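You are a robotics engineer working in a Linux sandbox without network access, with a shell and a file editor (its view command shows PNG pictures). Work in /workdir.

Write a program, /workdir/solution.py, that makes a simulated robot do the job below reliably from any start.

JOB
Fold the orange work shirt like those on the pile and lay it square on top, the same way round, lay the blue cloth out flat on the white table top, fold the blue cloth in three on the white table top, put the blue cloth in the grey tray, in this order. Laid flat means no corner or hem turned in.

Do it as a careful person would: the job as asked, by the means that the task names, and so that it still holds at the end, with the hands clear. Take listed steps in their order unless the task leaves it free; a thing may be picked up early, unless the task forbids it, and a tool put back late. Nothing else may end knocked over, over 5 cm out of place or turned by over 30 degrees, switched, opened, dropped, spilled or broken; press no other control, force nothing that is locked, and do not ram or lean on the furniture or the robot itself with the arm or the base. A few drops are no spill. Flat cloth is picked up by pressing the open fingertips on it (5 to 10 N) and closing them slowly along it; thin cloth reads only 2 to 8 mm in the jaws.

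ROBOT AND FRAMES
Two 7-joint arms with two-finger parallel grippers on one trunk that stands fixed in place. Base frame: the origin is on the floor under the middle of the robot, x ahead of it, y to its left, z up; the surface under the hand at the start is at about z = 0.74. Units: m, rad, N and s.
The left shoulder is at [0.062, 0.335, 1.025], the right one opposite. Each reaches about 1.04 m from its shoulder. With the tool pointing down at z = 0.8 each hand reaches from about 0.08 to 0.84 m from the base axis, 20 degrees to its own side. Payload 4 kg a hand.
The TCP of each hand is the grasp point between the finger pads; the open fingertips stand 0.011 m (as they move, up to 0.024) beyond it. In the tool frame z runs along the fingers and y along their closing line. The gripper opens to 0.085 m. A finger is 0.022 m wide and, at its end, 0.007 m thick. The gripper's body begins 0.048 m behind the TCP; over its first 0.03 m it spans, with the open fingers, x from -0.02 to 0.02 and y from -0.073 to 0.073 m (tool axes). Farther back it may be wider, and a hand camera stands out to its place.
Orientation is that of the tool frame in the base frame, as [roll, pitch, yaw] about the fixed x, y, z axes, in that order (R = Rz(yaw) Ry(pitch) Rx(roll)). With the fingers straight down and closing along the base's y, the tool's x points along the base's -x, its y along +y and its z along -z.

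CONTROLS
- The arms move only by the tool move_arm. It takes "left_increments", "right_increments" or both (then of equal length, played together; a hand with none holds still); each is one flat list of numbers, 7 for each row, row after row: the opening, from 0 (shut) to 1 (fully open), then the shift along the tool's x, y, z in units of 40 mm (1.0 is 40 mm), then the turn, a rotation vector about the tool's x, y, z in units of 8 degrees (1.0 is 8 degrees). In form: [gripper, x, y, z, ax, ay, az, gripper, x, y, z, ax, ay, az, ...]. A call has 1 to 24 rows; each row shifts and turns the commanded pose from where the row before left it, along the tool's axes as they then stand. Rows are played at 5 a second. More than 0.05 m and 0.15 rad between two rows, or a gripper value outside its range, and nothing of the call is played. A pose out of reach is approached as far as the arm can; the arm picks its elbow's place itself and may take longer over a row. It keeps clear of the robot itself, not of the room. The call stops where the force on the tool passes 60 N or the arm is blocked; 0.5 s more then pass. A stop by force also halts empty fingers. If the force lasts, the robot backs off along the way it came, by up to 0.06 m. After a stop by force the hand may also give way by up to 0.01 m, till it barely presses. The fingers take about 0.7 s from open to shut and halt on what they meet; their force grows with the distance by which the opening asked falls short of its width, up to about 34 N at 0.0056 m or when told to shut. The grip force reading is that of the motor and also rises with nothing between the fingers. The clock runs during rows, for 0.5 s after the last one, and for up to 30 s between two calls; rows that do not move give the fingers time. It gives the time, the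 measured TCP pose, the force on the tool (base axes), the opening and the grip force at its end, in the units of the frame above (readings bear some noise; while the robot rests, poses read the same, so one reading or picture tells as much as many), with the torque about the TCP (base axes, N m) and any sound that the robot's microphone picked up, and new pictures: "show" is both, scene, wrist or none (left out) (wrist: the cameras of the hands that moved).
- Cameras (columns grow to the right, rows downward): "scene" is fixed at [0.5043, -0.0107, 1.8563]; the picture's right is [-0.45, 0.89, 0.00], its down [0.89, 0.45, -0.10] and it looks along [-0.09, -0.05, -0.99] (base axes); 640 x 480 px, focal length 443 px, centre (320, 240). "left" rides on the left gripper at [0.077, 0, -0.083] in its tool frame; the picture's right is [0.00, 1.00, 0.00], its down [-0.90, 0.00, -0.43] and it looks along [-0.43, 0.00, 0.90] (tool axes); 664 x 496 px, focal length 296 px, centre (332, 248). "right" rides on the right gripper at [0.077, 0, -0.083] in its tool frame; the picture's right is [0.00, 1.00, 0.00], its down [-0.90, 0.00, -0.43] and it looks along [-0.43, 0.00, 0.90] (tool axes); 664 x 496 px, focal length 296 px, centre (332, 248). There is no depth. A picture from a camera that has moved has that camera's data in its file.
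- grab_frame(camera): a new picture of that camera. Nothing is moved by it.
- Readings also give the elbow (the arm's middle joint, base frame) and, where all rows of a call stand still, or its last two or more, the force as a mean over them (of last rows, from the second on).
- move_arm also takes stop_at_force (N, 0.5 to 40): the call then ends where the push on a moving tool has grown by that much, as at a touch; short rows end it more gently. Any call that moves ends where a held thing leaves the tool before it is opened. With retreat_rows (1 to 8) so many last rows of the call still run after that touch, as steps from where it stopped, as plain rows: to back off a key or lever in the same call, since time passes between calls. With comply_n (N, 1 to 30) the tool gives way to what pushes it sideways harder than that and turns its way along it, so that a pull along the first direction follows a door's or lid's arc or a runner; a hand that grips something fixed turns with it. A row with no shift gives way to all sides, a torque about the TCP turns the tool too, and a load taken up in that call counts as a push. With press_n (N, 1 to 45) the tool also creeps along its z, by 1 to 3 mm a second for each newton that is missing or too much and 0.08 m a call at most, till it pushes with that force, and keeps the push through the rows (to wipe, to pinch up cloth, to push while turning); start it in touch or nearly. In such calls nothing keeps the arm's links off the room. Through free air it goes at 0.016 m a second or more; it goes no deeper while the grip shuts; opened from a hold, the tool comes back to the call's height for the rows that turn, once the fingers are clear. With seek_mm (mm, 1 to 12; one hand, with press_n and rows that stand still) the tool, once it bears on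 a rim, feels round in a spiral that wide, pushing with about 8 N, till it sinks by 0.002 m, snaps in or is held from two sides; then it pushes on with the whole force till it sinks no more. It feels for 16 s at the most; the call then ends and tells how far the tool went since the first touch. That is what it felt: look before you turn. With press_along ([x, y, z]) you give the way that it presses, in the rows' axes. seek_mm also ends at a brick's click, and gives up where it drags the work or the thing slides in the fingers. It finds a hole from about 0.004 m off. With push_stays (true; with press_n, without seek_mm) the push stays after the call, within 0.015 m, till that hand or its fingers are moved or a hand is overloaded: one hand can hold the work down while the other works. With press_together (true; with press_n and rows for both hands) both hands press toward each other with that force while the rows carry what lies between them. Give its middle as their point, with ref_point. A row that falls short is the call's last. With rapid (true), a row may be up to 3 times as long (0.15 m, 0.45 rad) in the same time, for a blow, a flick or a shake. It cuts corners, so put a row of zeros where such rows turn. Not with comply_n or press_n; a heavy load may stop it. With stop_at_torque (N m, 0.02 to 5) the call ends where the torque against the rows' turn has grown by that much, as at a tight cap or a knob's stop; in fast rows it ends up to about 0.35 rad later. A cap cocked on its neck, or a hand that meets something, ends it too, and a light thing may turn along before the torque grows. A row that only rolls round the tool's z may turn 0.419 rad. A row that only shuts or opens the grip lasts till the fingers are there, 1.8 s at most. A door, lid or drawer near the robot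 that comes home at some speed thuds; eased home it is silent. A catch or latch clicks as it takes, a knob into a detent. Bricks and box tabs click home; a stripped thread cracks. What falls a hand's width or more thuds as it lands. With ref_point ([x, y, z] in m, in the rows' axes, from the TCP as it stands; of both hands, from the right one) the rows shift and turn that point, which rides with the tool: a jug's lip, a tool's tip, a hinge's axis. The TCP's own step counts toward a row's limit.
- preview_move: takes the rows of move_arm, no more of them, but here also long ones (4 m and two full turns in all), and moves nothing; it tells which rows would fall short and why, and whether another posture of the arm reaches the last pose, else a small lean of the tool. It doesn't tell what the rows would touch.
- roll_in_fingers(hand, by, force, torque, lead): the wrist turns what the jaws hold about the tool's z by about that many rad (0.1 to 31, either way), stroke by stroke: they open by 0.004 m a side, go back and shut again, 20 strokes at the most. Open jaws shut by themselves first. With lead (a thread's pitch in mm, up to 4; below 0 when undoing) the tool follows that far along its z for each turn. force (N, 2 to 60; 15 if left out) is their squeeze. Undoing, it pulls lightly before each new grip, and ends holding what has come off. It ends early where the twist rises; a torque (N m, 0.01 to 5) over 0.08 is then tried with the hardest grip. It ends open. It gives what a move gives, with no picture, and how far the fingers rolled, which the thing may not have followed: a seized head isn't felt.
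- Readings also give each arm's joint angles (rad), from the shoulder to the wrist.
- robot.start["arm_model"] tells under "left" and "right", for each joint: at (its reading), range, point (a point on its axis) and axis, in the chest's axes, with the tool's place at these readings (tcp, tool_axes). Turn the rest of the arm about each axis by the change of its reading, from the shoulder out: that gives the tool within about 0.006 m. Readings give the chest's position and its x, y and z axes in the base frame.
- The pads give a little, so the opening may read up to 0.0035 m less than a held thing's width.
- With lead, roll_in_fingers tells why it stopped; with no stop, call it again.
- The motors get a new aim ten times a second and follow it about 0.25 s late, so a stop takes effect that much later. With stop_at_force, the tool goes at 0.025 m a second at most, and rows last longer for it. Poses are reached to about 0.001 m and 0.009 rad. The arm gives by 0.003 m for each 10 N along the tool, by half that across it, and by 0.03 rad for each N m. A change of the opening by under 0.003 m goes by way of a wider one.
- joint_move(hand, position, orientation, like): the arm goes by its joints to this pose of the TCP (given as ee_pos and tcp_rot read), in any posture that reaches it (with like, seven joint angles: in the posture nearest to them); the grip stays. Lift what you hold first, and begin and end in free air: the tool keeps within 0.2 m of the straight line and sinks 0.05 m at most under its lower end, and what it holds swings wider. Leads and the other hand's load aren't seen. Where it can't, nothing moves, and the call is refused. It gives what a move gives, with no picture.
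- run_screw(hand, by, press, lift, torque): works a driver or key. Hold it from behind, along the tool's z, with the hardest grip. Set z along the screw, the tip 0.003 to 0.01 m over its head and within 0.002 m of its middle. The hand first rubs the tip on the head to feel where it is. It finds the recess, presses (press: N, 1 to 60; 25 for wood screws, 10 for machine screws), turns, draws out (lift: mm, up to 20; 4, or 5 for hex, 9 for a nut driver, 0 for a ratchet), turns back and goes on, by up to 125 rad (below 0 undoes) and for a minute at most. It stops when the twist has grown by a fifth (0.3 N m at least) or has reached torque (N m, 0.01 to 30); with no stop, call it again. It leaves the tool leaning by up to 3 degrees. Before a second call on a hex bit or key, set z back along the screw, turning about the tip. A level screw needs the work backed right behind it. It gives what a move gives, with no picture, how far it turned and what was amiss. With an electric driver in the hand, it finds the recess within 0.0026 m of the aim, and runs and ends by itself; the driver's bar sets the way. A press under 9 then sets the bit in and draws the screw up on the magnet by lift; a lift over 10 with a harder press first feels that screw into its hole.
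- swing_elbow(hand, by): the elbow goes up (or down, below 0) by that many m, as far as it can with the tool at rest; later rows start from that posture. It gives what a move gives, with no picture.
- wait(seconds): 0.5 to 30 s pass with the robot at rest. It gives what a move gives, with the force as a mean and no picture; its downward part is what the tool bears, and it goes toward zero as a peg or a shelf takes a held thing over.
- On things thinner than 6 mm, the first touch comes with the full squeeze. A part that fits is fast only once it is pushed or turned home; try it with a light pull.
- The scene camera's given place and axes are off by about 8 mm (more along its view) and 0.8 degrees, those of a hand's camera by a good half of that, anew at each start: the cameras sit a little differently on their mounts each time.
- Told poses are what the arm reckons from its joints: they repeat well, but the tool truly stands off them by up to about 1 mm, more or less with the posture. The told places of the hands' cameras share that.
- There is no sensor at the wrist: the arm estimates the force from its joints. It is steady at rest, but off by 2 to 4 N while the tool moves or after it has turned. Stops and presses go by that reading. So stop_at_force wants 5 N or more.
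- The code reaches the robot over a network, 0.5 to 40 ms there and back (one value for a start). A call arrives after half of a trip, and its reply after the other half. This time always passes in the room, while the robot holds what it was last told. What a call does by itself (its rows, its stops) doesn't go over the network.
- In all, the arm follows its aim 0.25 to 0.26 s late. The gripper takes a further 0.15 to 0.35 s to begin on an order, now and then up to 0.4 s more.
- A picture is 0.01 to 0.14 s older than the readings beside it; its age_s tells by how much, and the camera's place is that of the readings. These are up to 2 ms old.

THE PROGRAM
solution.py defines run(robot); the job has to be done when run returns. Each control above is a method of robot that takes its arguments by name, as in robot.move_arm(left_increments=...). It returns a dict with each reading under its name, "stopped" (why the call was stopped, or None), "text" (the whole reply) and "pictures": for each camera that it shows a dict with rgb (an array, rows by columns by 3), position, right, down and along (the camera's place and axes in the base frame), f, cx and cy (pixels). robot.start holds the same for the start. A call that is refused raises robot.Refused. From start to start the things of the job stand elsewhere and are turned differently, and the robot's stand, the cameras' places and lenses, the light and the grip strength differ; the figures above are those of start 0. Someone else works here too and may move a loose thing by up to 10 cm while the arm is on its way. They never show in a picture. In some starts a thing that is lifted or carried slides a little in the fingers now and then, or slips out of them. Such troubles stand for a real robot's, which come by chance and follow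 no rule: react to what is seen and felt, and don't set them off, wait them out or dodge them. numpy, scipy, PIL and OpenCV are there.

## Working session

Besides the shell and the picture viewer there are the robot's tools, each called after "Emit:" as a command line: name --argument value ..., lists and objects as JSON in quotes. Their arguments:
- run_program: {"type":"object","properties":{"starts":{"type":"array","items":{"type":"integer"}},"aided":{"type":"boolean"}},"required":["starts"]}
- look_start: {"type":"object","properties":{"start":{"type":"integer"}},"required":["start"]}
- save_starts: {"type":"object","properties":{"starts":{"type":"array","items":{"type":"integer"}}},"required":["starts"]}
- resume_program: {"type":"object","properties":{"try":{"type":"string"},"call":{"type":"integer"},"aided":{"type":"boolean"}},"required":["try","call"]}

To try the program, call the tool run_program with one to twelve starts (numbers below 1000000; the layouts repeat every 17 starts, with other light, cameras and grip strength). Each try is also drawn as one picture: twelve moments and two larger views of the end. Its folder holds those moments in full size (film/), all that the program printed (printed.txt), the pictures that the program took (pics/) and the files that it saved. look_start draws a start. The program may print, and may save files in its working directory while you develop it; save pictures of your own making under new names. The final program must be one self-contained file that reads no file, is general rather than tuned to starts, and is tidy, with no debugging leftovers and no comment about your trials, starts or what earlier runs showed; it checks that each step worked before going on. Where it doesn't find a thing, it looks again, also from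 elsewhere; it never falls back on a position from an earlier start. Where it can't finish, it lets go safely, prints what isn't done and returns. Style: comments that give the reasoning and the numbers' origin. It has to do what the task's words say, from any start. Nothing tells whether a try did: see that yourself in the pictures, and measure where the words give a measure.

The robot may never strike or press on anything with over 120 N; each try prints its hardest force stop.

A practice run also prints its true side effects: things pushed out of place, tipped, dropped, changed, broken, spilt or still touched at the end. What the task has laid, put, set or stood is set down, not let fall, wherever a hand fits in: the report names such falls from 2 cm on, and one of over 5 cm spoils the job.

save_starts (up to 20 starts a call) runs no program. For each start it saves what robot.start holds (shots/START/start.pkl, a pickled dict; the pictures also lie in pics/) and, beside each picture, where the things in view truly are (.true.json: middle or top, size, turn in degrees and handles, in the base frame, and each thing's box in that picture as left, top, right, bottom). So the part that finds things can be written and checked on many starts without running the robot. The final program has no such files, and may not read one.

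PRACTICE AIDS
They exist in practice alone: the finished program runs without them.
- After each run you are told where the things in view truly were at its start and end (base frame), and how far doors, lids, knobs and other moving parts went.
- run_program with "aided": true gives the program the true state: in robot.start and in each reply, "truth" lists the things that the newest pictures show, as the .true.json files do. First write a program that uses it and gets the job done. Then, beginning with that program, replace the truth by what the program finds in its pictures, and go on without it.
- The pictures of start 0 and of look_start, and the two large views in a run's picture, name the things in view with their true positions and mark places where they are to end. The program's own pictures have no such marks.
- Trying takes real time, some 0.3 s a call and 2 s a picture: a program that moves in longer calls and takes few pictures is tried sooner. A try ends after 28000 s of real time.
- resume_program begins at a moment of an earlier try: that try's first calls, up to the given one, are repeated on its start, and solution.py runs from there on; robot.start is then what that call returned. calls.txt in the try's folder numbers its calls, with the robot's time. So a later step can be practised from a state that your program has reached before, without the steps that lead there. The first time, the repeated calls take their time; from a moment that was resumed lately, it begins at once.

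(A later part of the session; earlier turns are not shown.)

```bash
cd /workdir && cat src/m4_cloth.py
```

```text
# ---------------------------------------------------------------- the blue cloth

SIDE = 0.26                     # of the square cloth, measured in the pictures
DIAGONAL = SIDE * np.sqrt(2)
NIP = 0.42                      # opening for a pinch of one layer, which then rises in a single ridge
WAD = 0.9                       # only a pinch of nearly its whole width takes all layers of the folded cloth
WAD_GAP = 0.0047                # six thicknesses in the jaws read more than this, four less
FINGER_IN = 0.024               # from a corner, so that both shut fingertips stand on the cloth
HEM_IN = 0.01                   # half a finger's width: such a pinch runs out at the hem and leaves no pucker
TAUT = 0.004                    # each hand moves out by this, a pull of about 5 N, so that a held line does not sag
ONE_RIDGE = (EMPTY, 0.0033)     # two thicknesses in the jaws; more is a bunch


def look_at_cloth(arms, xy):
    """The cloth's patch, seen whole from above; if it is not at xy, look along the table."""
    for spot in (xy, (0.45, 0.25), (0.5, -0.15), (0.7, 0.2), (0.7, -0.2)):
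        for again in range(2):
            view = View(arms.look(LEFT if spot[1] > 0 else RIGHT, (spot[0] - 0.04, spot[1]), 0.42))
            patch = find_cloth(view)
            if patch is None:
                break
            cells = spread_of(patch)
            middle = (cells.min(0) + cells.max(0)) / 2
            whole = view.seen[cv2.dilate(patch.astype(np.uint8), disc(0.004)) > 0].all()
            if again or whole and np.linalg.norm(middle - spot[:2]) < 0.15:
                return Cloth(patch)
            spot = middle - (0.03, 0)
    raise Trouble('the blue cloth is not to be seen')


class Cloth:
    """What the cloth's patch tells of how it lies."""

    def __init__(self, patch):
        self.cells, self.outline = spread_of(patch), outline_of(patch)
        self.middle = point(self.cells.mean(0))
        self.share = len(self.cells) * CELL ** 2 / SIDE ** 2
        self.corners = [corner for corner in find_corners(self.outline) if corner.doubt < 3]
        line = self.outline.astype(np.float32)
        middle, self.size, angle = cv2.minAreaRect(line)
        self.place = Place(middle, wrap(np.radians(angle), QUARTER))
        # A ridge that runs out to a hem draws the hem in there.
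        hull = cv2.convexHull(line)
        self.dent = max(cv2.pointPolygonTest(hull, (float(x), float(y)), True) for x, y in line[::3])
        # How far the outline falls short of the enclosing rectangle's worst corner, and which that is.
        tips = [point(xy) for xy in cv2.boxPoints((middle, self.size, angle))]
        self.missing, self.worst = max(((((self.outline - tip[:2]) @ unit(self.place.origin - tip)[:2]).min(), tip)
                                        for tip in tips), key=lambda item: item[0])

    def is_flat(self, slack=1.0):
        """The size and shape of the square, within what the camera's errors and the weave's give allow."""
        return (min(self.size) > 0.97 * SIDE and np.ptp(self.size) < 0.008 * slack
                and self.missing < 0.011 * slack and self.dent < 0.006 * slack)

    def hems(self):
        """The pairs of corners that a long straight edge joins; first the surest hems that lie abreast of the robot."""
        pairs = []
        for first, second in itertools.permutations(self.corners, 2):
            edge = second.tip - first.tip
            length = np.linalg.norm(edge)
            if 0.8 < length / SIDE < 1.08 and min(first.after @ edge, -second.before @ edge) > 0.92 * length:
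                doubt = first.doubt + second.doubt + abs(length - SIDE) / 0.01 + 3 * abs(edge[0]) / length
                pairs.append((doubt, first, second))
        return [pair[1:] for pair in sorted(pairs, key=lambda pair: pair[0])]

    def extent(self, place):
        local = place.local(self.cells)
        return np.percentile(local, 0.5, axis=0), np.percentile(local, 99.5, axis=0)


def take(arms, spots, opening, toward=None, gaps=(EMPTY, JAW)):
    """Pinch the cloth at each spot. A hand whose jaws do not read between `gaps` undoes that and tries again.

    Whether a clean ridge rises is much a matter of chance, so each try has a slightly different width.
    """
    amiss = toward or dict.fromkeys(spots, 0 * Z)
    for count, wider in enumerate((0.0, -0.04, 0.06, 0.12, -0.06, 0.03, -0.02, 0.09)):
        width = min(0.96, opening + wider)
        arms.pinch({hand: spots[hand] for hand in amiss}, width, amiss)
        amiss = {hand: way for hand, way in amiss.items() if not gaps[0] < arms.gap(hand) < gaps[1]}
        if not amiss or count >= 6 and arms.holds(spots):
            return
        arms.smooth(amiss, width)
    raise Trouble('the fingers get no hold of the cloth')


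def beyond(tray, points):
    """How far points lie outside the tray's outline."""
    return (np.abs(tray.local(points)) - np.array(TRAY_SIZE) / 2).max(-1)


class Bench:
    """The free part of the table between the pile and the tray, with the place where the cloth is folded."""

    def __init__(self, pile, tray):
        self.tray = tray
        self.near, self.right = pile.at(PILE_NEAR)[0], pile.origin[1] + PILE_HALF
        left = min(tray.at(a * TRAY_SIZE[0] / 2, b * TRAY_SIZE[1] / 2)[1] for a in (1, -1) for b in (1, -1))
        # However the cloth is turned, its corners then stay 0.05 off the tray and 0.08 off the table's edge.
        self.middle = point((self.near + DIAGONAL / 2 + 0.08, np.clip(left - DIAGONAL / 2 - 0.05, -0.17, -0.06)))

    def on_tray(self, cloth):
        return np.mean(beyond(self.tray, cloth.cells) < 0) > 0.1

    def suits(self, cloth):
        """Whether both hands reach the flat cloth with little lean, and it lies clear of all else."""
        reach = [np.linalg.norm((cloth.place.at(along, side * (SIDE / 2 - HEM_IN)) - SHOULDER[hand])[:2])
                 for hand, side in ((LEFT, 1), (RIGHT, -1)) for along in (-SIDE / 2, SIDE / 4)]
        near, right = cloth.outline.min(0)
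        return (0.27 < min(reach) and max(reach) < 0.76 and near > self.near + 0.02 and right > self.right + 0.03
                and beyond(self.tray, cloth.outline).min() > 0.02)

    def trespass(self, path):
        """How far a fingertip's path strays toward the table's edge, the pile or the tray, or out of
        reach; and the hand that reaches it better."""
        reach, hand = min((np.linalg.norm(path - SHOULDER[hand][:2], axis=1).max(), hand) for hand in SHOULDER)
        faults = (reach - 0.8, self.near + 0.04 - path[:, 0].min(), self.right + 0.1 - path[:, 1].min(),
                  0.06 - beyond(self.tray, path).min())
        return np.maximum(faults, 0).sum(), hand

    def strokes(self, start, trail):
        """The strokes from a Place that stay on the bench, each as (price, length, last Place, hand, way points).

        A stroke sets out straight, so that the cloth is only ever pulled, then bends and runs straight
        again. The cloth swings in behind like a trailer of length `trail`.
        """
        step, radius = 0.025, 1.3 * trail
        for lead, arc, tail in itertools.product((0.025, 0.075), np.arange(-0.275, 0.28, step), np.arange(0.05, 0.45, step)):
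            run = np.arange(0, lead + abs(arc) + tail, step)
            course = start.yaw + np.sign(arc) * np.clip(run - lead, 0, abs(arc)) / radius
            path = start.origin[:2] + step * np.cumsum(np.c_[np.cos(course), np.sin(course)] * (run > 0)[:, None], axis=0)
            # The start may lie in a bad place; it is the way out of there that counts.
            fault, hand = self.trespass(path[2:])
            if fault < 0.015:
                lie = np.array(list(itertools.accumulate(course, lambda old, new: old + step / trail * np.sin(new - old))))
                # The hand turns with the cloth, about the middle of the wrist's range.
                yaws = bearing(self.middle - SHOULDER[hand]) + lie - (lie[0] + lie[-1]) / 2
                price = 10 * fault + 0.1 * abs(arc) + 0.2 * (0.075 - lead)
                yield price, run[-1], Place(path[-1], lie[-1]), hand, list(zip(path, yaws))

    def misfit(self, finger):
        """How far a cloth that trails from a fingertip at this Place is from lying square in the middle."""
        return (np.linalg.norm(finger.at(FINGER_IN - DIAGONAL / 2) - self.middle)
                + 0.03 * abs(wrap(finger.yaw - QUARTER / 2, QUARTER)))

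    def choose_wipe(self, cloth, spent, may_back):
        """The stroke that does the most good, as (whether it only makes room, hand, way points); or None.

        A corner at `spent` has just been drawn in vain. All costs are in m of misplacement.
        """
        # A heap follows any bend. An open square turns about a point 0.23 behind its corner, and
        # it wrinkles on a tighter one.
        heap = cloth.share < 0.6
        trail = 0.07 if heap else 0.23
        choices = []
        for corner in cloth.corners:
            start = Place(corner.tip + FINGER_IN * corner.inward, bearing(-corner.inward))
            along, across = start.local(cloth.outline).T
            # A stroke takes out the slack along its diagonal, and best that next to its corner.
            slack = DIAGONAL - np.ptp(along)
            short = DIAGONAL / 2 - (cloth.middle - corner.tip) @ corner.inward
            # While much is hidden, the pull from a corner whose hems already lie straight runs through all of it.
            gain = (2 * slack + 3 * short + 2 * corner.straight * (cloth.share < 0.85) - 0.2 * max(corner.doubt - 2, 0)
                    - 0.3 * (spent is not None and np.linalg.norm(start.origin[:2] - spent) < 0.06))
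            # What is turned under unrolls at half the stroke's pace; a pleat needs less.
            least = 0.05 + 1.5 * slack
            choices += [(price + 3 * max(least - length, 0) + self.misfit(end) - gain, False, hand, way)
                        for price, length, end, hand, way in self.strokes(start, trail)]
            if may_back and not heap and slack > 0.02:
                # Where there is no room for that, the cloth is first drawn back by its other side.
                back = Place(start.at(along[np.abs(across) < 0.01].min() + 0.03), start.yaw + np.pi)
                behind = back.local(start.origin)[0]
                for price, _, end, hand, way in self.strokes(back, trail):
                    later = np.array([end.at(behind - share * least) for share in (0, 0.5, 1)])
                    price += 5 * self.trespass(later[:, :2])[0] + self.misfit(Place(later[-1], end.yaw + np.pi))
                    choices.append((price + 0.15 - gain, True, hand, way))
        return min(choices, key=lambda choice: choice[0])[1:] if choices else None


def hang_by_point(arms, cloth, bench):
    """Lift the cloth by its outermost point and trail it onto the bench: it then shows other corners."""
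    edge = point(cloth.outline[np.argmax(np.linalg.norm(cloth.outline - cloth.middle[:2], axis=1))])
    way = unit(edge - cloth.middle)
    tip, yaw = edge - 0.035 * way, bearing(way)
    if bench.on_tray(cloth):
        # There it is taken well inside its own outline and well off the walls, lest a wall is pinched with it.
        cells = cloth.cells[::20]
        inside = np.linalg.norm(cells[:, None] - cloth.outline[::4], axis=2).min(1)
        best = cells[np.argmax(np.minimum(inside + 0.02, np.abs(beyond(bench.tray, cells))))]
        tip, yaw = point(best, 0.01), bench.tray.yaw
    end = bench.middle + 0.14 * way
    hand = min(SHOULDER, key=lambda hand: max(np.linalg.norm(spot - SHOULDER[hand]) for spot in (tip, end)))
    rot = tool(easy_yaw(hand, yaw, (tip, 0), (end, 0)))
    arms.stand_aside(other(hand))
    take(arms, {hand: (tip, within_reach(hand, tip, rot, level=True))}, NIP)
    arms.move({hand: [pose(hand, tip + DIAGONAL * Z, rot), pose(hand, end + DIAGONAL * (Z - 0.7 * way), rot),
                      pose(hand, end + 0.006 * Z, rot)]}, step=0.03)
    arms.smooth({hand: 0 * Z}, NIP)


def ways_round(start, end, ends):
    """For hands that carry a line at `ends` along it, shut across it: their yaws from the line's.

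    Each hand is turned the way round that suits its wrist on the whole way, but never both with the
    camera toward the other: they would touch.
    """
    by = wrap(end.yaw - start.yaw)

    def strain(hand, yaw):
        return max(abs(wrap(start.yaw + yaw - bearing(start.at(ends[hand]) - SHOULDER[hand])) + swing) for swing in (
            0, by - wrap(bearing(end.at(ends[hand]) - SHOULDER[hand]) - bearing(start.at(ends[hand]) - SHOULDER[hand]))))

    return min(({LEFT: left, RIGHT: right} for left, right in ((0, np.pi), (0, 0), (np.pi, np.pi))),
               key=lambda yaws: max(strain(hand, yaw) for hand, yaw in yaws.items()))


def hang_by_hem(arms, hem, bench):
    """Lift the cloth by both ends of a hem, so that all that is turned in falls open, and lay it down again."""
    first, second = hem
    # The outline runs anticlockwise, so the cloth lies to the left of the way from the first corner to the second.
    line = Place((first.tip + second.tip) / 2, bearing(second.tip - first.tip))
    half = np.linalg.norm(second.tip - first.tip) / 2 - 0.03
    side = min((1, -1), key=lambda side: np.linalg.norm(line.at(side * half) - SHOULDER[LEFT])
               + np.linalg.norm(line.at(-side * half) - SHOULDER[RIGHT]))
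    ends = {LEFT: side * half, RIGHT: -side * half}
    goal = Place(bench.middle + side * SIDE / 2 * X, side * QUARTER)
    by = wrap(goal.yaw - line.yaw)
    yaws = {hand: easy_yaw(hand, line.yaw + QUARTER, (line.at(along), 0), (goal.at(along), by)) - line.yaw
            for hand, along in ends.items()}

    def grip(hand, place, across, height):
        tip = place.at(ends[hand], across, height)
        return tip, within_reach(hand, tip, tool(place.yaw + yaws[hand]), level=True)

    def inward(place):
        return {hand: -np.sign(along) * place.along for hand, along in ends.items()}

    take(arms, {hand: grip(hand, line, HEM_IN, 0) for hand in ends}, NIP, inward(line), ONE_RIDGE)
    ends = {hand: along - np.sign(along) * (NIP * JAW / 2 - TAUT) for hand, along in ends.items()}
    turning = [(Place(line.origin + s * (goal.origin - line.origin), line.yaw + s * by), 0.1 + s * 0.22, SIDE + 0.04)
               for s in (0, 0.33, 0.67, 1)]
    # Lowered straight, the free hem would curl under. So it is dragged a little all the way down.
    laying = [(goal, *at) for at in ((0.32, 0.255), (0.24, 0.225), (0.14, 0.16), (0.06, 0.07), (HEM_IN, 0.008))]
    arms.move({hand: [(*grip(hand, *at), None) for at in turning + laying] for hand in ends}, step=0.03)
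    arms.smooth(inward(goal), NIP)


def spread_cloth(arms, xy, bench, idle):
    """Draw the cloth over the table by its corners until it lies flat where it can be folded.

    That takes out crumples, pleats and large flaps, but hardly unrolls a narrow hem that is turned in.
    So after two idle strokes the cloth is hung up by a hem instead.
    """
    best, spent, backed, hung = None, None, False, 0
    for count in range(45):
        cloth = look_at_cloth(arms, xy)
        flat = cloth.is_flat(1.0 if count < 10 else 1.4)
        if flat and bench.suits(cloth):
            return cloth
        if best is None:
            best = cloth
        elif flat or cloth.share > best.share + 0.05 or cloth.share > 0.95 and cloth.missing < best.missing - 0.004:
            best, idle = cloth, 0
        elif not backed:
            idle += 1
        hems = [] if bench.on_tray(cloth) else cloth.hems()
        stroke = None
        if idle < (2 if hems else 4) and not bench.on_tray(cloth):
            stroke = bench.choose_wipe(cloth, spent if idle and not backed else None, not backed)
        backed = False
        try:
            if stroke:
                backed, hand, way = stroke
                spent = way[-1][0]
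                xy = spent + DIAGONAL / 2 * unit(way[-2][0] - spent)
                arms.stand_aside(other(hand))
                arms.wipe(hand, way)
            else:
                best, idle, xy = None, 0, bench.middle
                if hems:
                    # A folded edge can pass for a hem, so another one is taken each time.
                    hung += 1
                    hang_by_hem(arms, hems[(hung - 1) % len(hems)], bench)
                else:
                    hang_by_point(arms, cloth, bench)
        except Trouble as trouble:
            print('Trying again:', trouble)
            arms.let_go()
    raise Trouble('the cloth would not lie flat')


def fold_in_three(arms, cloth):
    """Pinch up the line a third in from the far hem and carry it to the near hem: the middle third turns
    over on the near one, and the far third comes to lie on top of both."""
    place = cloth.place
    low, high = cloth.extent(place)
    third = (high[0] - low[0]) / 3
    crease = low[0] + third
    across = {LEFT: high[1] - HEM_IN, RIGHT: low[1] + HEM_IN}

    def grip(hand, along, height, taut=0.0):
        tip = place.at(along, across[hand] + np.sign(across[hand]) * taut, height)
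        return tip, within_reach(hand, tip, tool(place.yaw + (QUARTER if hand == LEFT else -QUARTER)), level=True)

    take(arms, {hand: grip(hand, high[0] - third, 0) for hand in across}, NIP, dict.fromkeys(across, -place.along), ONE_RIDGE)
    ways = {}
    for hand in across:
        # The cloth is stiff enough to shove the near third along, so the middle third is kept straight: the
        # fingers rise and go round the crease on a full arc. That draws the near hem in by about 0.007.
        radius = place.local(arms.tip(hand))[0] - crease
        arc = [(crease + radius * np.cos(angle), radius * np.sin(angle), TAUT) for angle in (0.85, 1.3, 1.75, 2.3)]
        way = [(crease + 1.04 * radius, 0.5 * radius)] + arc + [(crease - radius + 0.007, 0.014, TAUT)]
        ways[hand] = [(*grip(hand, *at), None) for at in way]
    arms.move(ways, step=0.02)
    # Opened under pressure, the near finger lays the ridge over onto the near hem. Any wider, it would
    # draw out the lowest layer.
    arms.smooth(dict.fromkeys(across, place.along), 0.22)


def as_strip(cloth):
    """The Place along a cloth that is folded in three, pointing to the left; or None."""
    # The layers of a fold never lie exactly on each other: allow as much as for a garment.
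    if abs(min(cloth.size) - SIDE / 3) > 0.028 or abs(max(cloth.size) - SIDE) > 0.028:
        return None
    low, high = cloth.extent(cloth.place)
    lengthwise = high[0] - low[0] > high[1] - low[1]
    return Place(cloth.place.origin, wrap(cloth.place.yaw + lengthwise * QUARTER, np.pi) + QUARTER)


def look_at_tray(arms, guess):
    """The tray's Place, seen from above; if it is not near the guess, look around."""
    for shift in ((0, 0), (-0.1, -0.1), (0.1, -0.1), (0, 0.15), (0, -0.3)):
        xy = guess.origin[:2] + shift
        tray, score = find_tray([arms.look(LEFT, xy - (0.05, 0), 0.45)], xy, 0.2)
        if score > TRAY_SHOWS and np.linalg.norm(tray.origin[:2] - xy) > 0.08:
            tray, score = find_tray([arms.look(LEFT, tray.origin[:2] - (0.05, 0), 0.45)], tray.origin, 0.15)
        if score > TRAY_SHOWS:
            return tray
    raise Trouble('the tray is not to be seen')


def slide_tray(arms, tray, goal):
    """Draw the tray to the goal by the middle of a long wall, and see where it then stands."""
    for _ in range(3):
        wall = min((tray.across * side * (TRAY_SIZE[1] / 2 - 0.002) for side in (1, -1)),
                   key=lambda wall: np.linalg.norm(tray.origin + wall - SHOULDER[LEFT] - 0.2 * X))
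        start, end = tray.origin + wall + 0.019 * Z, goal + wall + 0.019 * Z
        rot = within_reach(LEFT, start, tool(easy_yaw(LEFT, tray.yaw, (start, 0), (end, 0))))
        arms.stand_aside(RIGHT)
        arms.approach({LEFT: [(start + height * Z, rot, 0.45) for height in (0.08, 0.03)]})
        # A finger that comes down on the rim ends this move, and the tray is looked at again.
        if not arms.attempt({LEFT: [(start, rot, 0.45)]}, 0.01, stop_at_force=10):
            arms.move({LEFT: [(start, rot, 0.0)] * 2})
            if arms.holds([LEFT]):
                arms.move({LEFT: [(end, rot, 0.0)]}, 0.02)
            arms.release([LEFT], 0.35)
        tray = look_at_tray(arms, Place(arms.tip(LEFT) - wall, tray.yaw))
        if np.linalg.norm(tray.origin - goal) < 0.02:
            return tray
    raise Trouble('the tray would not slide')


GRIP = SIDE / 2 - 0.035         # the folded cloth is held this far from its middle
ENDS = {LEFT: GRIP, RIGHT: -GRIP}


def facing(tray):
    """The tray's Place, pointing away from the end that the right hand reaches more easily."""
    return Place(tray.origin, wrap(tray.yaw - 1.05, np.pi) + 1.05)


def loading_spot(tray, cloth, bench):
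    """The nearest place for the tray at which both hands reach into it all but upright."""
    def cost(shift):
        moved = facing(Place(tray.origin[:2] + shift, tray.yaw))
        # A lean along the tray, away from the other hand, does no harm: 0.3 rad brings the wrist 0.1 nearer.
        reach = max(min(np.linalg.norm((moved.at(along + np.sign(along) * lean) - SHOULDER[hand])[:2]) for lean in (0, 0.1))
                    for hand, along in ENDS.items())
        room = min(beyond(Place(tray.origin[:2] + share * shift, tray.yaw), cloth.outline).min() for share in (0.5, 1))
        near = moved.origin[0] - np.abs([moved.along[0], moved.across[0]]) @ TRAY_SIZE / 2
        return np.linalg.norm(shift) + 10 * np.maximum([reach - 0.685, 0.02 - room, bench.near - near], 0).sum()

    shifts = map(np.array, itertools.product(np.arange(-10, 5) * 0.025, np.arange(-14, 1) * 0.025))
    return point(tray.origin[:2] + min(shifts, key=cost))


def put_in_tray(arms, strip, tray):
    """Gather both ends of the folded cloth, carry it level, and smooth the ends out again in the tray."""
    tray = facing(tray)
    by = wrap(tray.yaw - strip.yaw)
    yaws = ways_round(strip, tray, ENDS)

    def grip(hand, place, height=0.0):
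        tip = place.at(ENDS[hand], 0, height)
        return tip, within_reach(hand, tip, tool(place.yaw + yaws[hand]), level=True)

    def carry(way, step):
        arms.move({hand: [(*grip(hand, *at), None) for at in way] for hand in ENDS}, step)
        if not arms.holds(ENDS):
            raise Trouble('the cloth slipped from the fingers')

    take(arms, {hand: grip(hand, strip) for hand in ENDS}, WAD, gaps=(WAD_GAP, JAW))
    between = [Place(strip.origin + s * (tray.origin - strip.origin), strip.yaw + s * by) for s in (0.25, 0.5, 0.75, 1)]
    carry([(strip, 0.09)] + [(place, 0.12) for place in between], 0.035)
    # Hands and cloth hide much of the tray from here, so only a much better fit elsewhere is believed.
    pictures = [arms.picture(hand) for hand in ENDS]
    seen, score = find_tray(pictures, tray.origin, 0.13)
    if score > find_tray(pictures, tray.origin, 0.015)[1] + 0.04:
        tray = Place(seen.origin, tray.yaw + wrap(seen.yaw - tray.yaw, np.pi))
        carry([(tray, 0.12)], 0.035)
    carry([(tray, 0.014)], 0.02)
    arms.smooth(dict.fromkeys(ENDS, 0 * Z), WAD)
    # A ridge still runs from grip to grip.
    tips = [tray.at(along, 0, 0.016) for along in (0.085, -0.085)]
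    arms.move({hand: [arms.raised(hand)] for hand in ENDS})
    arms.pat(LEFT, tips, easy_yaw(LEFT, tray.yaw + QUARTER, (tray.origin, 0)))


def load_tray(arms, cloth, bench):
    """Put the folded cloth in the tray. One that stands out of the right hand's reach is drawn near, and then put back."""
    tray = home = look_at_tray(arms, bench.tray)
    spot = loading_spot(home, cloth, bench)
    drawn = np.linalg.norm(spot - home.origin) > 0.01
    try:
        if drawn:
            tray = slide_tray(arms, tray, spot)
            cloth = look_at_cloth(arms, cloth.middle)
        for _ in range(3):
            if as_strip(cloth) is None:
                raise Trouble('the cloth has come unfolded')
            put_in_tray(arms, as_strip(cloth), tray)
            cloth = look_at_cloth(arms, tray.origin)
            tray = look_at_tray(arms, tray)
            if as_strip(cloth) is not None and beyond(tray, cloth.outline).max() < 0:
                return
        raise Trouble('the cloth hangs over the rim of the tray')
    finally:
        if drawn:
            arms.let_go()
            bench.tray = slide_tray(arms, look_at_tray(arms, tray), home.origin)


def do_cloth(arms, pile):
    picture = arms.look(LEFT, (0.45, 0.24), 0.52)
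    patch = find_cloth(View(picture))
    xy = spread_of(patch).mean(0) if patch is not None else (0.45, 0.1)
    bench = Bench(pile, look_at_tray(arms, find_tray([picture], (0.6, 0.3), 0.4)[0]))
    for again in range(3):
        cloth = spread_cloth(arms, xy, bench, 2 if again else 0)
        xy = cloth.middle
        try:
            fold_in_three(arms, cloth)
            cloth = look_at_cloth(arms, xy)
            if as_strip(cloth) is None:
                raise Trouble('the fold is askew')
            return load_tray(arms, cloth, bench)
        except Trouble as trouble:
            print('Trying again:', trouble)
            arms.let_go()
    raise Trouble('three tries have failed')


def run(robot):
    arms = Arms(robot)
    # Start from a known posture, with the cameras looking a little ahead over the table.
    rot = tool(0, CAMERA_TILT + 0.2)
    for hand, y in ((LEFT, 0.27), (RIGHT, -0.47)):
        arms.unwind(hand, point((0.42, y), 0.55) - rot @ CAMERA, rot)
    left_over = 'the shirt is not folded on its pile, and the cloth is not begun'
    try:
        pile = do_shirt(arms)
        left_over = 'the cloth is not folded in the tray'
        do_cloth(arms, pile)
    except (Trouble, robot.Refused) as trouble:
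        arms.let_go()
        print(f'Not done: {left_over} ({trouble}).')
```

```bash
cd /workdir && cat src/m3_shirt.py; cat src/v4.py; cat src/dev.py; cat src/sig.py
```

```text
# ---------------------------------------------------------------- the shirt

# The pile and the shirt, measured in the pictures, in the axes of their landmark.
PILE_HEIGHT = 0.039
PILE_HALF = 0.141               # half its width
PILE_NEAR, PILE_FAR = -0.031, 0.311
PILE_MIDDLE = 0.164             # the middle of its weight, along its length
SLEEVE_END = 0.372              # from the middle of the flat shirt
HALF_FOLD = -0.039              # a cross fold here, less what its rounding takes, gives the pile's length
HANG = 0.365                    # length of the shirt that hangs from that fold, below the fingertips
HOLD = 0.2                      # it hangs flat from two points this far from its middle
BENCH_Y = -0.2                  # where the pile is worked on: the left hand just reaches its right edge
SIDE_GRIPS = {LEFT: 0.005, RIGHT: 0.226}    # along a side fold: near the cross fold, and just short of the hem
RIDGE = 0.85                    # opening for that pinch; a narrower one hardly catches the lower two of the four layers
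GATHER = RIDGE * JAW / 2        # it draws in this much cloth from each side
FOUR_LAYERS = 0.005             # the upper two alone read less than this in the jaws
# For each side fold: how far from the shirt's middle it is pinched, and how far from the pile's it is let go.
# Both fingers must stand on the pile, so the left fold is pinched too far in and laid too far out. The right
# fold then draws the front across, and the left one rolls into its place. Let go, a ridge falls 0.019 outward.
SIDE_FOLDS = {1: (0.121, 0.143), -1: (0.148, PILE_HALF - 0.019)}


def orange_things(view):
    """The orange patches that could be shirts, largest first, as the places of their cells."""
    mask = cv2.morphologyEx(view.orange.astype(np.uint8), cv2.MORPH_OPEN, disc(0.003))
    return [spread_of(patch) for patch in patches(mask, 0.012)]


def locate(arms, guess, height, middle, what):
    """Look for a shirt's landmark from above its middle; if it is not there, look around."""
    for shift in ((0, 0), (0.06, -0.1), (0.06, 0.1), (-0.06, 0)):
        near = Place(guess.at(*shift), guess.yaw)
        view = View(arms.look(RIGHT, near.at(middle)), height)
        place = find_panel(view, near)
        if place is not None and np.abs(near.local(place.origin)).max() > 0.06:
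            view = View(arms.look(RIGHT, place.at(middle)), height)
            place = find_panel(view, place)
        if place is not None:
            return place, view
    raise Trouble(what + ' is not to be seen')


def survey(arms):
    """Rough places of the loose shirt and of the pile, from high above the right half of the table."""
    picture = arms.picture(RIGHT)
    for xy in ((0.5, -0.55), (0.5, -0.25), None):
        things = orange_things(View(picture, 0.02))
        if len(things) > 1:
            shirt = things[0]
            pile = max(things[1:], key=lambda cells: np.abs(cells[:, 1].mean() - shirt[:, 1].mean()))
            # Both collars show above the fingers, so the landmarks are reckoned from them.
            return [Place((cells[:, 0].max() - PILE_FAR - 0.02, (cells[:, 1].min() + cells[:, 1].max()) / 2), 0.0)
                    for cells in (shirt, pile)]
        if xy:
            picture = arms.look(RIGHT, xy, 0.55)
    raise Trouble('the shirt and its pile are not both to be seen')


def crosswise(hand, yaw, lean=0.0):
    """A grip that shuts along the shirt. The left hand leans in, as it has to reach far to the right."""
    return turn(heading(yaw), -0.6 if hand == LEFT else lean) @ tool(yaw - QUARTER)


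def take_crosswise(arms, line, half_span, opening):
    """Pinch the shirt at two points of a line across it, once more where a hand gets nothing."""
    hands = {LEFT: half_span, RIGHT: -half_span}
    for _ in range(3):
        spots = {hand: line.at(0, across) for hand, across in hands.items()}
        arms.pinch({hand: (tip, within_reach(hand, tip, crosswise(hand, line.yaw), level=True))
                    for hand, tip in spots.items()}, opening)
        hands = {hand: across for hand, across in hands.items() if not arms.holds([hand])}
        if not hands:
            return
        arms.release(hands, opening)
        opening += 0.15
    raise Trouble('the fingers get no hold of the shirt')


def carry_crosswise(arms, half_span, way, lean=0.0):
    """Take the held line through (Place, along, height) way points."""
    arms.move({hand: [pose(hand, place.at(along, side * half_span, height), crosswise(hand, place.yaw, lean))
                      for place, along, height in way] for hand, side in ((LEFT, 1), (RIGHT, -1))}, step=0.035)
    if not arms.holds([LEFT, RIGHT]):
        raise Trouble('the shirt slipped from the fingers')


def clear_the_front(arms, shirt, pile):
    """Lift the shirt at its cross fold and set it down behind the lane that the pile will take."""
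    line = Place(shirt.at(HALF_FOLD), shirt.yaw)
    take_crosswise(arms, line, HOLD, 0.5)
    rest = Place((pile.at(PILE_FAR)[0] + 0.09, min(line.origin[1], BENCH_Y - 0.03)), 0.0)
    # Up until the hem is off the table; the slack is dropped behind, and the last 0.16 laid flat.
    carry_crosswise(arms, HOLD, [(line, 0.08, 0.2), (rest, 0.16, 0.33)])
    carry_crosswise(arms, HOLD, [(rest, 0.16, 0.17), (rest, 0.03, 0.035), (rest, 0, 0.015)])
    arms.release([LEFT, RIGHT])
    return rest


def push_pile(arms, pile, goal):
    """Slide the pile sideways until its landmark is at the goal, with the two open fingers abreast."""
    side = -np.sign(goal.origin[1] - pile.origin[1])

    def finger(place, gap, height):
        # Fully open, the fingers are 0.012 shorter. A lean of 0.1 keeps the knuckles off a shirt on the pile.
        tip = place.at(PILE_MIDDLE, side * (PILE_HALF + 0.011 + gap), height - 0.012)
        return tip, within_reach(RIGHT, tip, tool(place.yaw - QUARTER, left=-0.1 * (side > 0)), level=True), 1.0

    arms.approach({RIGHT: [finger(pile, 0.022, 0.15), finger(pile, 0.022, 0.1)]})
    # Should the pile have been moved under the hand, a touch ends this move and it is looked at again.
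    if arms.attempt({RIGHT: [finger(pile, 0.022, 0.03)]}, stop_at_force=10):
        return
    # The lowest shirt is 0.02 thick, and fingers that meet it above its middle ride up on it. They
    # stay just high enough to pass over flat cloth, and meet it slowly.
    low = 0.0045
    if not arms.attempt({RIGHT: [finger(pile, 0.022, low), finger(pile, -0.02, low)]}, 0.01):
        arms.attempt({RIGHT: [finger(goal, 0, low), finger(goal, 0.02, low)]}, 0.025)


def slide_pile(arms, pile, goal, height):
    """Push the pile, whose top is at that height, until it is seen at the goal; returns where it then is."""
    for _ in range(4):
        push_pile(arms, pile, goal)
        side = -np.sign(goal.origin[1] - pile.origin[1])
        beside = Place((pile.origin[0], arms.tip(RIGHT)[1] - side * (PILE_HALF + 0.03)), goal.yaw)
        pile, _ = locate(arms, beside, height, 0.14, 'the pile')
        if abs(goal.local(pile.origin)[1]) < 0.025:
            return pile
    raise Trouble('the pile would not slide')


def find_fold_edge(view, guess, pile):
    """The middle of the half-folded shirt's near edge."""
    cells = spread_of(cv2.morphologyEx(view.orange.astype(np.uint8), cv2.MORPH_OPEN, disc(0.003)))
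    along, across = pile.local(cells).T
    local = guess.local(cells[(along > PILE_FAR + 0.045) | (np.abs(across) > PILE_HALF + 0.03)])
    local = local[(np.abs(local[:, 0]) < 0.12) & (np.abs(local[:, 1]) < 0.4)]
    # The middle of that edge is white like the table, but its two ends are orange.
    ends = []
    for side in (1, -1):
        half = local[side * local[:, 1] > PILE_HALF + 0.03]
        if len(half) < 200:
            raise Trouble('an end of the cross fold is not to be seen')
        edge = np.percentile(half[:, 0], 0.5)
        ends.append(guess.at(edge, side * np.percentile(side * half[half[:, 0] < edge + 0.04, 1], 98)))
    return Place((ends[0] + ends[1]) / 2, bearing(ends[0] - ends[1]) - QUARTER)


def lay_on_pile(arms, edge, pile):
    """Let the shirt hang from its cross fold and lay it on the pile, collar first, front up."""
    take_crosswise(arms, Place(edge.at(0.012), edge.yaw), HOLD, 0.55)
    # The pinch has gathered 0.035 of the length, which falls toward the robot when it is let go. A little to
    # the right, the left fold line comes to lie well on the pile.
    end = Place(pile.at(HALF_FOLD + 0.035, -0.016), pile.yaw)
    top = PILE_HEIGHT + HANG
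    carry_crosswise(arms, HOLD, [(edge, 0.08, 0.2), (edge, 0.08, top + 0.03), (end, HANG, top + 0.03)])
    # Down at 45 degrees the cloth is laid without being dragged. The right hand leans to keep off its shoulder.
    carry_crosswise(arms, HOLD, [(end, HANG, top), (end, HANG - 0.04, top - 0.025),
                                 (end, 0.05, PILE_HEIGHT + 0.05), (end, 0, PILE_HEIGHT + 0.02)], lean=0.6)
    arms.release([LEFT, RIGHT])


def take_all_layers(arms, spots, rot):
    """Pinch the half-folded shirt on the pile at two spots, and lift it a little.

    Where the lower layers are caught by the very fingertips, they slip out on that lift, and would lie
    in a lump under the fold. That hand sets down and pinches again, a little wider.
    """
    arms.pinch({hand: (tip, rot) for hand, tip in spots.items()}, RIDGE, lead=RIGHT)
    for tries_left in (3, 2, 1, 0):
        if all(arms.gap(hand) > FOUR_LAYERS for hand in spots) or not tries_left:
            arms.move({hand: [(tip + 0.07 * Z, rot, None)] for hand, tip in spots.items()}, step=0.02)
            if all(arms.gap(hand) > FOUR_LAYERS for hand in spots) or not tries_left:
                return
            arms.move({hand: [(tip + 0.012 * Z, rot, None)] for hand, tip in spots.items()}, step=0.02)
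        weak = [hand for hand in spots if arms.gap(hand) <= FOUR_LAYERS]
        arms.release(weak, RIDGE + 0.08)
        arms.stroke(dict.fromkeys(weak, 0 * Z), RIDGE + 0.08, 0.0, PRESS + 2)


def fold_side(arms, shirt, pile, side):
    """Fold one side under (side 1 is the left): lift the fold line until the sleeve hangs free, carry
    it inward over the pile and lay it back down, so that the sleeve ends up beneath the front."""
    line, release = SIDE_FOLDS[side]
    # Beyond the far grip the shoulder flares, so the right fold, which sets the width, runs a little inward there.
    taper = {LEFT: 0.0, RIGHT: 0.006 * (side < 0)}
    starts = {hand: shirt.at(along, side * (line - taper[hand]), PILE_HEIGHT) for hand, along in SIDE_GRIPS.items()}
    # The right fold draws the left one about 0.006 toward the robot, so that is laid as much ahead.
    ends = {hand: pile.at(along + 0.006 * (side > 0), side * (release - taper[hand]), PILE_HEIGHT)
            for hand, along in SIDE_GRIPS.items()}
    # Both hands lean so that the left wrist, under the right arm, keeps 0.27 ahead of the shoulders.
    rot = turn(Z, pile.yaw) @ tool(0, -np.arcsin(np.clip((0.33 - starts[LEFT][0]) / WRIST, 0, 0.5)))
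    take_all_layers(arms, starts, rot)
    # The hanging sleeve flares 0.06 outward, and set straight down it would curl under. So it is carried
    # past its place, lowered until its end touches, and dragged. The second one comes to lie on the first.
    sleeve = SLEEVE_END - line - GATHER
    touch = sleeve - 0.02 + 0.012 * (side < 0)
    way = [(0.09, 0.12, 0.7), (sleeve + 0.025, touch + 0.04, 1), (sleeve + 0.095, touch + 0.03, 1),
           (sleeve + 0.095, touch, 1), (sleeve - 0.02, touch - 0.006, 1), (0.045, 0.04, 0.5), (0, 0.015, 0.3)]
    if not arms.holds(ends):
        way = [(0.03, 0.03, 0)]
    # Lifted, the wrists lean apart to let the arms pass each other.
    apart = {LEFT: -0.6 if side > 0 else -0.3, RIGHT: 0.3}
    arms.move({hand: [(tip - side * inward * pile.across + height * Z, turn(X, apart[hand] * lean) @ rot, None)
                      for inward, height, lean in way] for hand, tip in ends.items()}, step=0.03)
    arms.release(ends, 0.35)


def overhang(view, pile):
    """How far the shirt reaches beyond the pile's left (1) and right (-1) edge, and beyond its far one (0)."""
    along, across = pile.local(orange_things(view)[0]).T
    return {side: np.percentile(side * across, 99.9) - PILE_HALF if side else np.percentile(along, 99.9) - PILE_FAR
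            for side in (1, -1, 0)}


def fold_on_pile(arms, edge, pile):
    """Lay the half-folded shirt on the pile and fold both sides under; a side that still hangs out is folded again."""
    lay_on_pile(arms, edge, pile)
    shirt, view = locate(arms, pile, PILE_HEIGHT + 0.008, 0.14, 'the shirt')
    # Each fold raises the front by its layers. The left one lies 0.02 out until the right one is made.
    for side, height, allowed in ((1, 0.016, 0.055), (-1, 0.028, 0.03)):
        for _ in range(3):
            fold_side(arms, shirt, pile, side)
            shirt, view = locate(arms, pile, PILE_HEIGHT + height, 0.14, 'the shirt')
            if overhang(view, pile)[side] < allowed:
                break
    # The task's 0.025, and 0.005 for the camera.
    if max(*map(abs, overhang(view, pile).values()), *np.abs(pile.local(shirt.origin))) > 0.03:
        raise Trouble('the shirt does not lie square on the pile')
    # In the middle the sleeves lie loosely on each other.
    arms.pat(RIGHT, [pile.at(along, 0, PILE_HEIGHT + 0.03) for along in (0.17, 0.11, 0.05)], pile.yaw)


def do_shirt(arms):
    """Fold the shirt onto its pile; returns the pile's Place."""
    shirt, pile = survey(arms)
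    shirt, _ = locate(arms, shirt, 0.004, 0.08, 'the shirt')
    edge = clear_the_front(arms, shirt, pile)
    home, _ = locate(arms, pile, PILE_HEIGHT, 0.14, 'the pile')
    pile = slide_pile(arms, home, Place((home.origin[0], BENCH_Y), 0.0), PILE_HEIGHT)
    try:
        fold_on_pile(arms, find_fold_edge(View(arms.picture(RIGHT), 0.008), edge, pile), pile)
    except Trouble:
        # The pile goes back in any case.
        arms.let_go()
        arms.stand_aside(LEFT)
        push_pile(arms, pile, home)
        raise
    slide_pile(arms, pile, home, PILE_HEIGHT + 0.028)
    return home


def do_shirt(arms):
    # development only: heap the shirt out of the way
    c = np.array([x for x in arms.robot.start['truth'] if x['name'] == 'orange work shirt'][0]['own_corners'])
    cy, hem = c[:, 1].mean(), c[:, 0].min()
    take(arms, {RIGHT: (point((0.6, cy + 0.03)), tool())}, 0.7, {RIGHT: Y})
    arms.move({RIGHT: [pose(RIGHT, point((0.65, cy - 0.1), 0.42), tool()), pose(RIGHT, point((0.78, cy - 0.55), 0.3), tool()), pose(RIGHT, point((0.78, cy - 0.55), 0.12), tool())]}, step=0.049)
    arms.release([RIGHT], 0.6)
    arms.move({RIGHT: [arms.raised(RIGHT, 0.25), arms.way_aside(RIGHT)[-1]]})
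    return Place((hem + 0.005, cy - 0.436), 0.0)


# ================= development wrapper (not part of the final program)
import json as _json, time as _time, traceback as _tb, functools as _ft
_LOG = []; _A = {}
def log(*a):
    _LOG.append(' '.join(str(x) for x in a)); open('log.txt', 'w').write('\n'.join(_LOG) + '\n')
def _fmt(v):
    if isinstance(v, Place): return f'P({v.origin[0]:.3f},{v.origin[1]:.3f},{np.degrees(v.yaw):.1f})'
    if isinstance(v, Corner): return f'C({v.tip[0]:.3f},{v.tip[1]:.3f},{v.doubt:.1f})'
    if isinstance(v, (Arms, View)): return '.'
    if isinstance(v, Cloth): return f'Cloth({_fmt(v.place)} sh {v.share:.3f} size {v.size[0]:.3f} {v.size[1]:.3f} dent {v.dent:.3f} miss {v.missing:.3f} {[round(float(c.doubt),1) for c in v.corners]} {v.is_flat()})'
    if isinstance(v, dict): return '.' if 'rgb' in v else '{' + ','.join(f'{str(k)[:2]}:{_fmt(x)}' for k, x in v.items()) + '}'
    if isinstance(v, np.ndarray): return '.' if v.size > 4 else str(np.round(v, 3).tolist())
    if isinstance(v, (list, tuple)): return '(' + ','.join(_fmt(x) for x in v[:5]) + ')'
    if isinstance(v, (float, np.floating)): return f'{v:.3f}'
    return str(v)
def _trace(f):
    @_ft.wraps(f)
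    def g(*a, **k):
        r = f(*a, **k)
        log(f"[{_A['arms'].now['time']:.0f}s c{_A['calls']}] {f.__name__}", _fmt([x for x in a if not isinstance(x, (Arms, Cloth, Bench, list))]), '->', _fmt(r))
        return r
    return g
def _truth(t):
    out = []
    for x in t or []:
        if x['name'] == 'orange work shirt': out.append(f"SHIRT own{[c[:2] for c in x['own_corners']]} neck{x['neck'][:2]} ext{[c[:2] for c in x['corners']]} top{x['top_z']}")
        if x['name'] == 'blue cloth' and _A.get('cloth'): out.append(f"CLOTH own{[c[:2] if c[2] < 0.7435 else c for c in x['own_corners']]} top{x['top_z']} open{x['lies_open']}")
        if x['name'].startswith('folded'): out.append(f"slab{x['centre'][:2]}{x['yaw']}")
        if x['name'] == 'grey tray' and _A.get('cloth'): out.append(f"tray{x['centre'][:2]}{x['yaw']}" if _A.get('tray') != x['centre'] else ''); _A['tray'] = x['centre']
    return ' '.join(o for o in out if not (_A.get('cloth') and o.startswith(('SHIRT', 'slab')))).replace(', ', ',')
class _Spy:
    def __init__(self, robot): self._r = robot; self.start = robot.start; self.Refused = robot.Refused
    def __getattr__(self, name):
        def f(**k):
            _A['calls'] += 1
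            r = getattr(self._r, name)(**k)
            if 'right_joint angles' in r:
                open('joints.txt', 'a').write(f"c{_A['calls']} {name} {r['time']:.0f} L{np.round(r['left_joint angles'], 1).tolist()} R{np.round(r['right_joint angles'], 1).tolist()} {np.round(r['left_ee_pos'], 2).tolist()} {np.round(r['right_ee_pos'], 2).tolist()}\n")
            if name == 'grab_frame':
                p = r['pictures'][k['camera']]; n = _A['pics'] = _A.get('pics', 0) + 1
                cv2.imwrite(f'v{n:02d}.png', p['rgb'][:, :, ::-1])
                _json.dump({a: np.asarray(v).tolist() for a, v in p.items() if a != 'rgb'}, open(f'v{n:02d}.json', 'w'))
                log(f'  v{n:02d}', k['camera'][0], _truth(r.get('truth')))
            elif r.get('stopped') or 'out of reach' in r.get('text', ''):
                log(f"  !c{_A['calls']}", [l[:110] for l in r['text'].split('\n') if 'out of reach' in l or l.startswith('stopped in')], np.round(r['left_ee_pos'], 3), np.round(r['right_ee_pos'], 3))
            return r
        return f
_init = Arms.__init__
def _init2(self, robot): _init(self, robot); _A['arms'] = self
Arms.__init__ = _init2
_stroke = Arms.stroke
def _stroke2(self, toward, first, last, force):
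    t = self.now['time']; n = _A['calls']; _stroke(self, toward, first, last, force)
    if _A['calls'] == n + 1:
        log(f"  stroke {first:.2f}>{last:.2f}", ' '.join(f"{h[0]}{np.round(self.tip(h), 3).tolist()} gap {self.gap(h) * 1000:.1f}" for h in toward), f"{self.now['time'] - t:.1f}s")
Arms.stroke = _stroke2
_holds = Arms.holds
def _holds2(self, hands):
    if min(self.tip(h)[2] for h in hands) > 0.8: log('  holds', [round(self.gap(h) * 1000, 1) for h in hands])
    return _holds(self, hands)
Arms.holds = _holds2
_wipe = Arms.wipe
def _wipe2(self, hand, way):
    _wipe(self, hand, way); log(f"[{self.now['time']:.0f}s c{_A['calls']}] wipe {hand[0]}", [np.round(w[0][:2], 2).tolist() for w in way[:-1:4] + way[-1:]])
Arms.wipe = _wipe2
for _n in TRACED if 'TRACED' in globals() else ('survey locate clear_the_front push_pile find_fold_edge lay_on_pile fold_side overhang look_at_cloth hang_by_point hang_by_hem fold_in_three ways_round find_tray loading_spot slide_tray put_in_tray').split():
    if _n in globals(): globals()[_n] = _trace(globals()[_n])
_do_cloth = do_cloth
def do_cloth(*a):
    _A['cloth'] = True
    return _do_cloth(*a)
_run = run
def run(robot):
    _A['calls'] = 0; t0 = _time.time()
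    if 'variant' in globals(): variant(robot)
    try:
        (globals().get('experiment') or _run)(_Spy(robot))
    except Exception:
        log(_tb.format_exc()); print('CRASH', _tb.format_exc()[-300:])
    log('real', round(_time.time() - t0))
SIG = {0: [0.5412, 0.049, 0.4751, -0.4094], 1: [0.5127, 0.3127, 0.5097, -0.1885], 2: [0.5111, 0.1844, 0.4312, -0.1593], 3: [0.5355, 0.0922, 0.5214, -0.3476], 4: [0.4528, 0.0824, 0.4852, -0.2441], 5: [0.4939, 0.2262, 0.4856, -0.244], 6: [0.3751, 0.0305, 0.4635, -0.4227], 7: [0.5325, 0.1089, 0.4486, -0.3064], 8: [0.5274, 0.1306, 0.4683, -0.275], 9: [0.4431, 0.1234, 0.5502, -0.4046], 10: [0.5297, 0.1236, 0.4554, -0.2965], 11: [0.5209, 0.1538, 0.4851, -0.2453], 12: [0.4478, 0.1044, 0.4483, -0.308], 13: [0.3745, 0.0338, 0.4434, -0.3145], 14: [0.5136, 0.3597, 0.5335, -0.1026], 15: [0.5, 0.2113, 0.4352, -0.1478], 16: [0.5413, 0.0481, 0.5522, -0.4656]}
def layout(robot):
    v = np.array(robot.start["left_ee_pos"][:2] + robot.start["right_ee_pos"][:2])
    return min(SIG, key=lambda k: np.abs(v - SIG[k]).sum())
HEM = {0: 0.278, 1: 0.278, 2: 0.228, 3: 0.278, 4: 0.278, 5: 0.228, 6: 0.278, 7: 0.278, 8: 0.228, 9: 0.278, 10: 0.228, 11: 0.228, 12: 0.228, 13: 0.228, 14: 0.228, 15: 0.328, 16: 0.228}
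```

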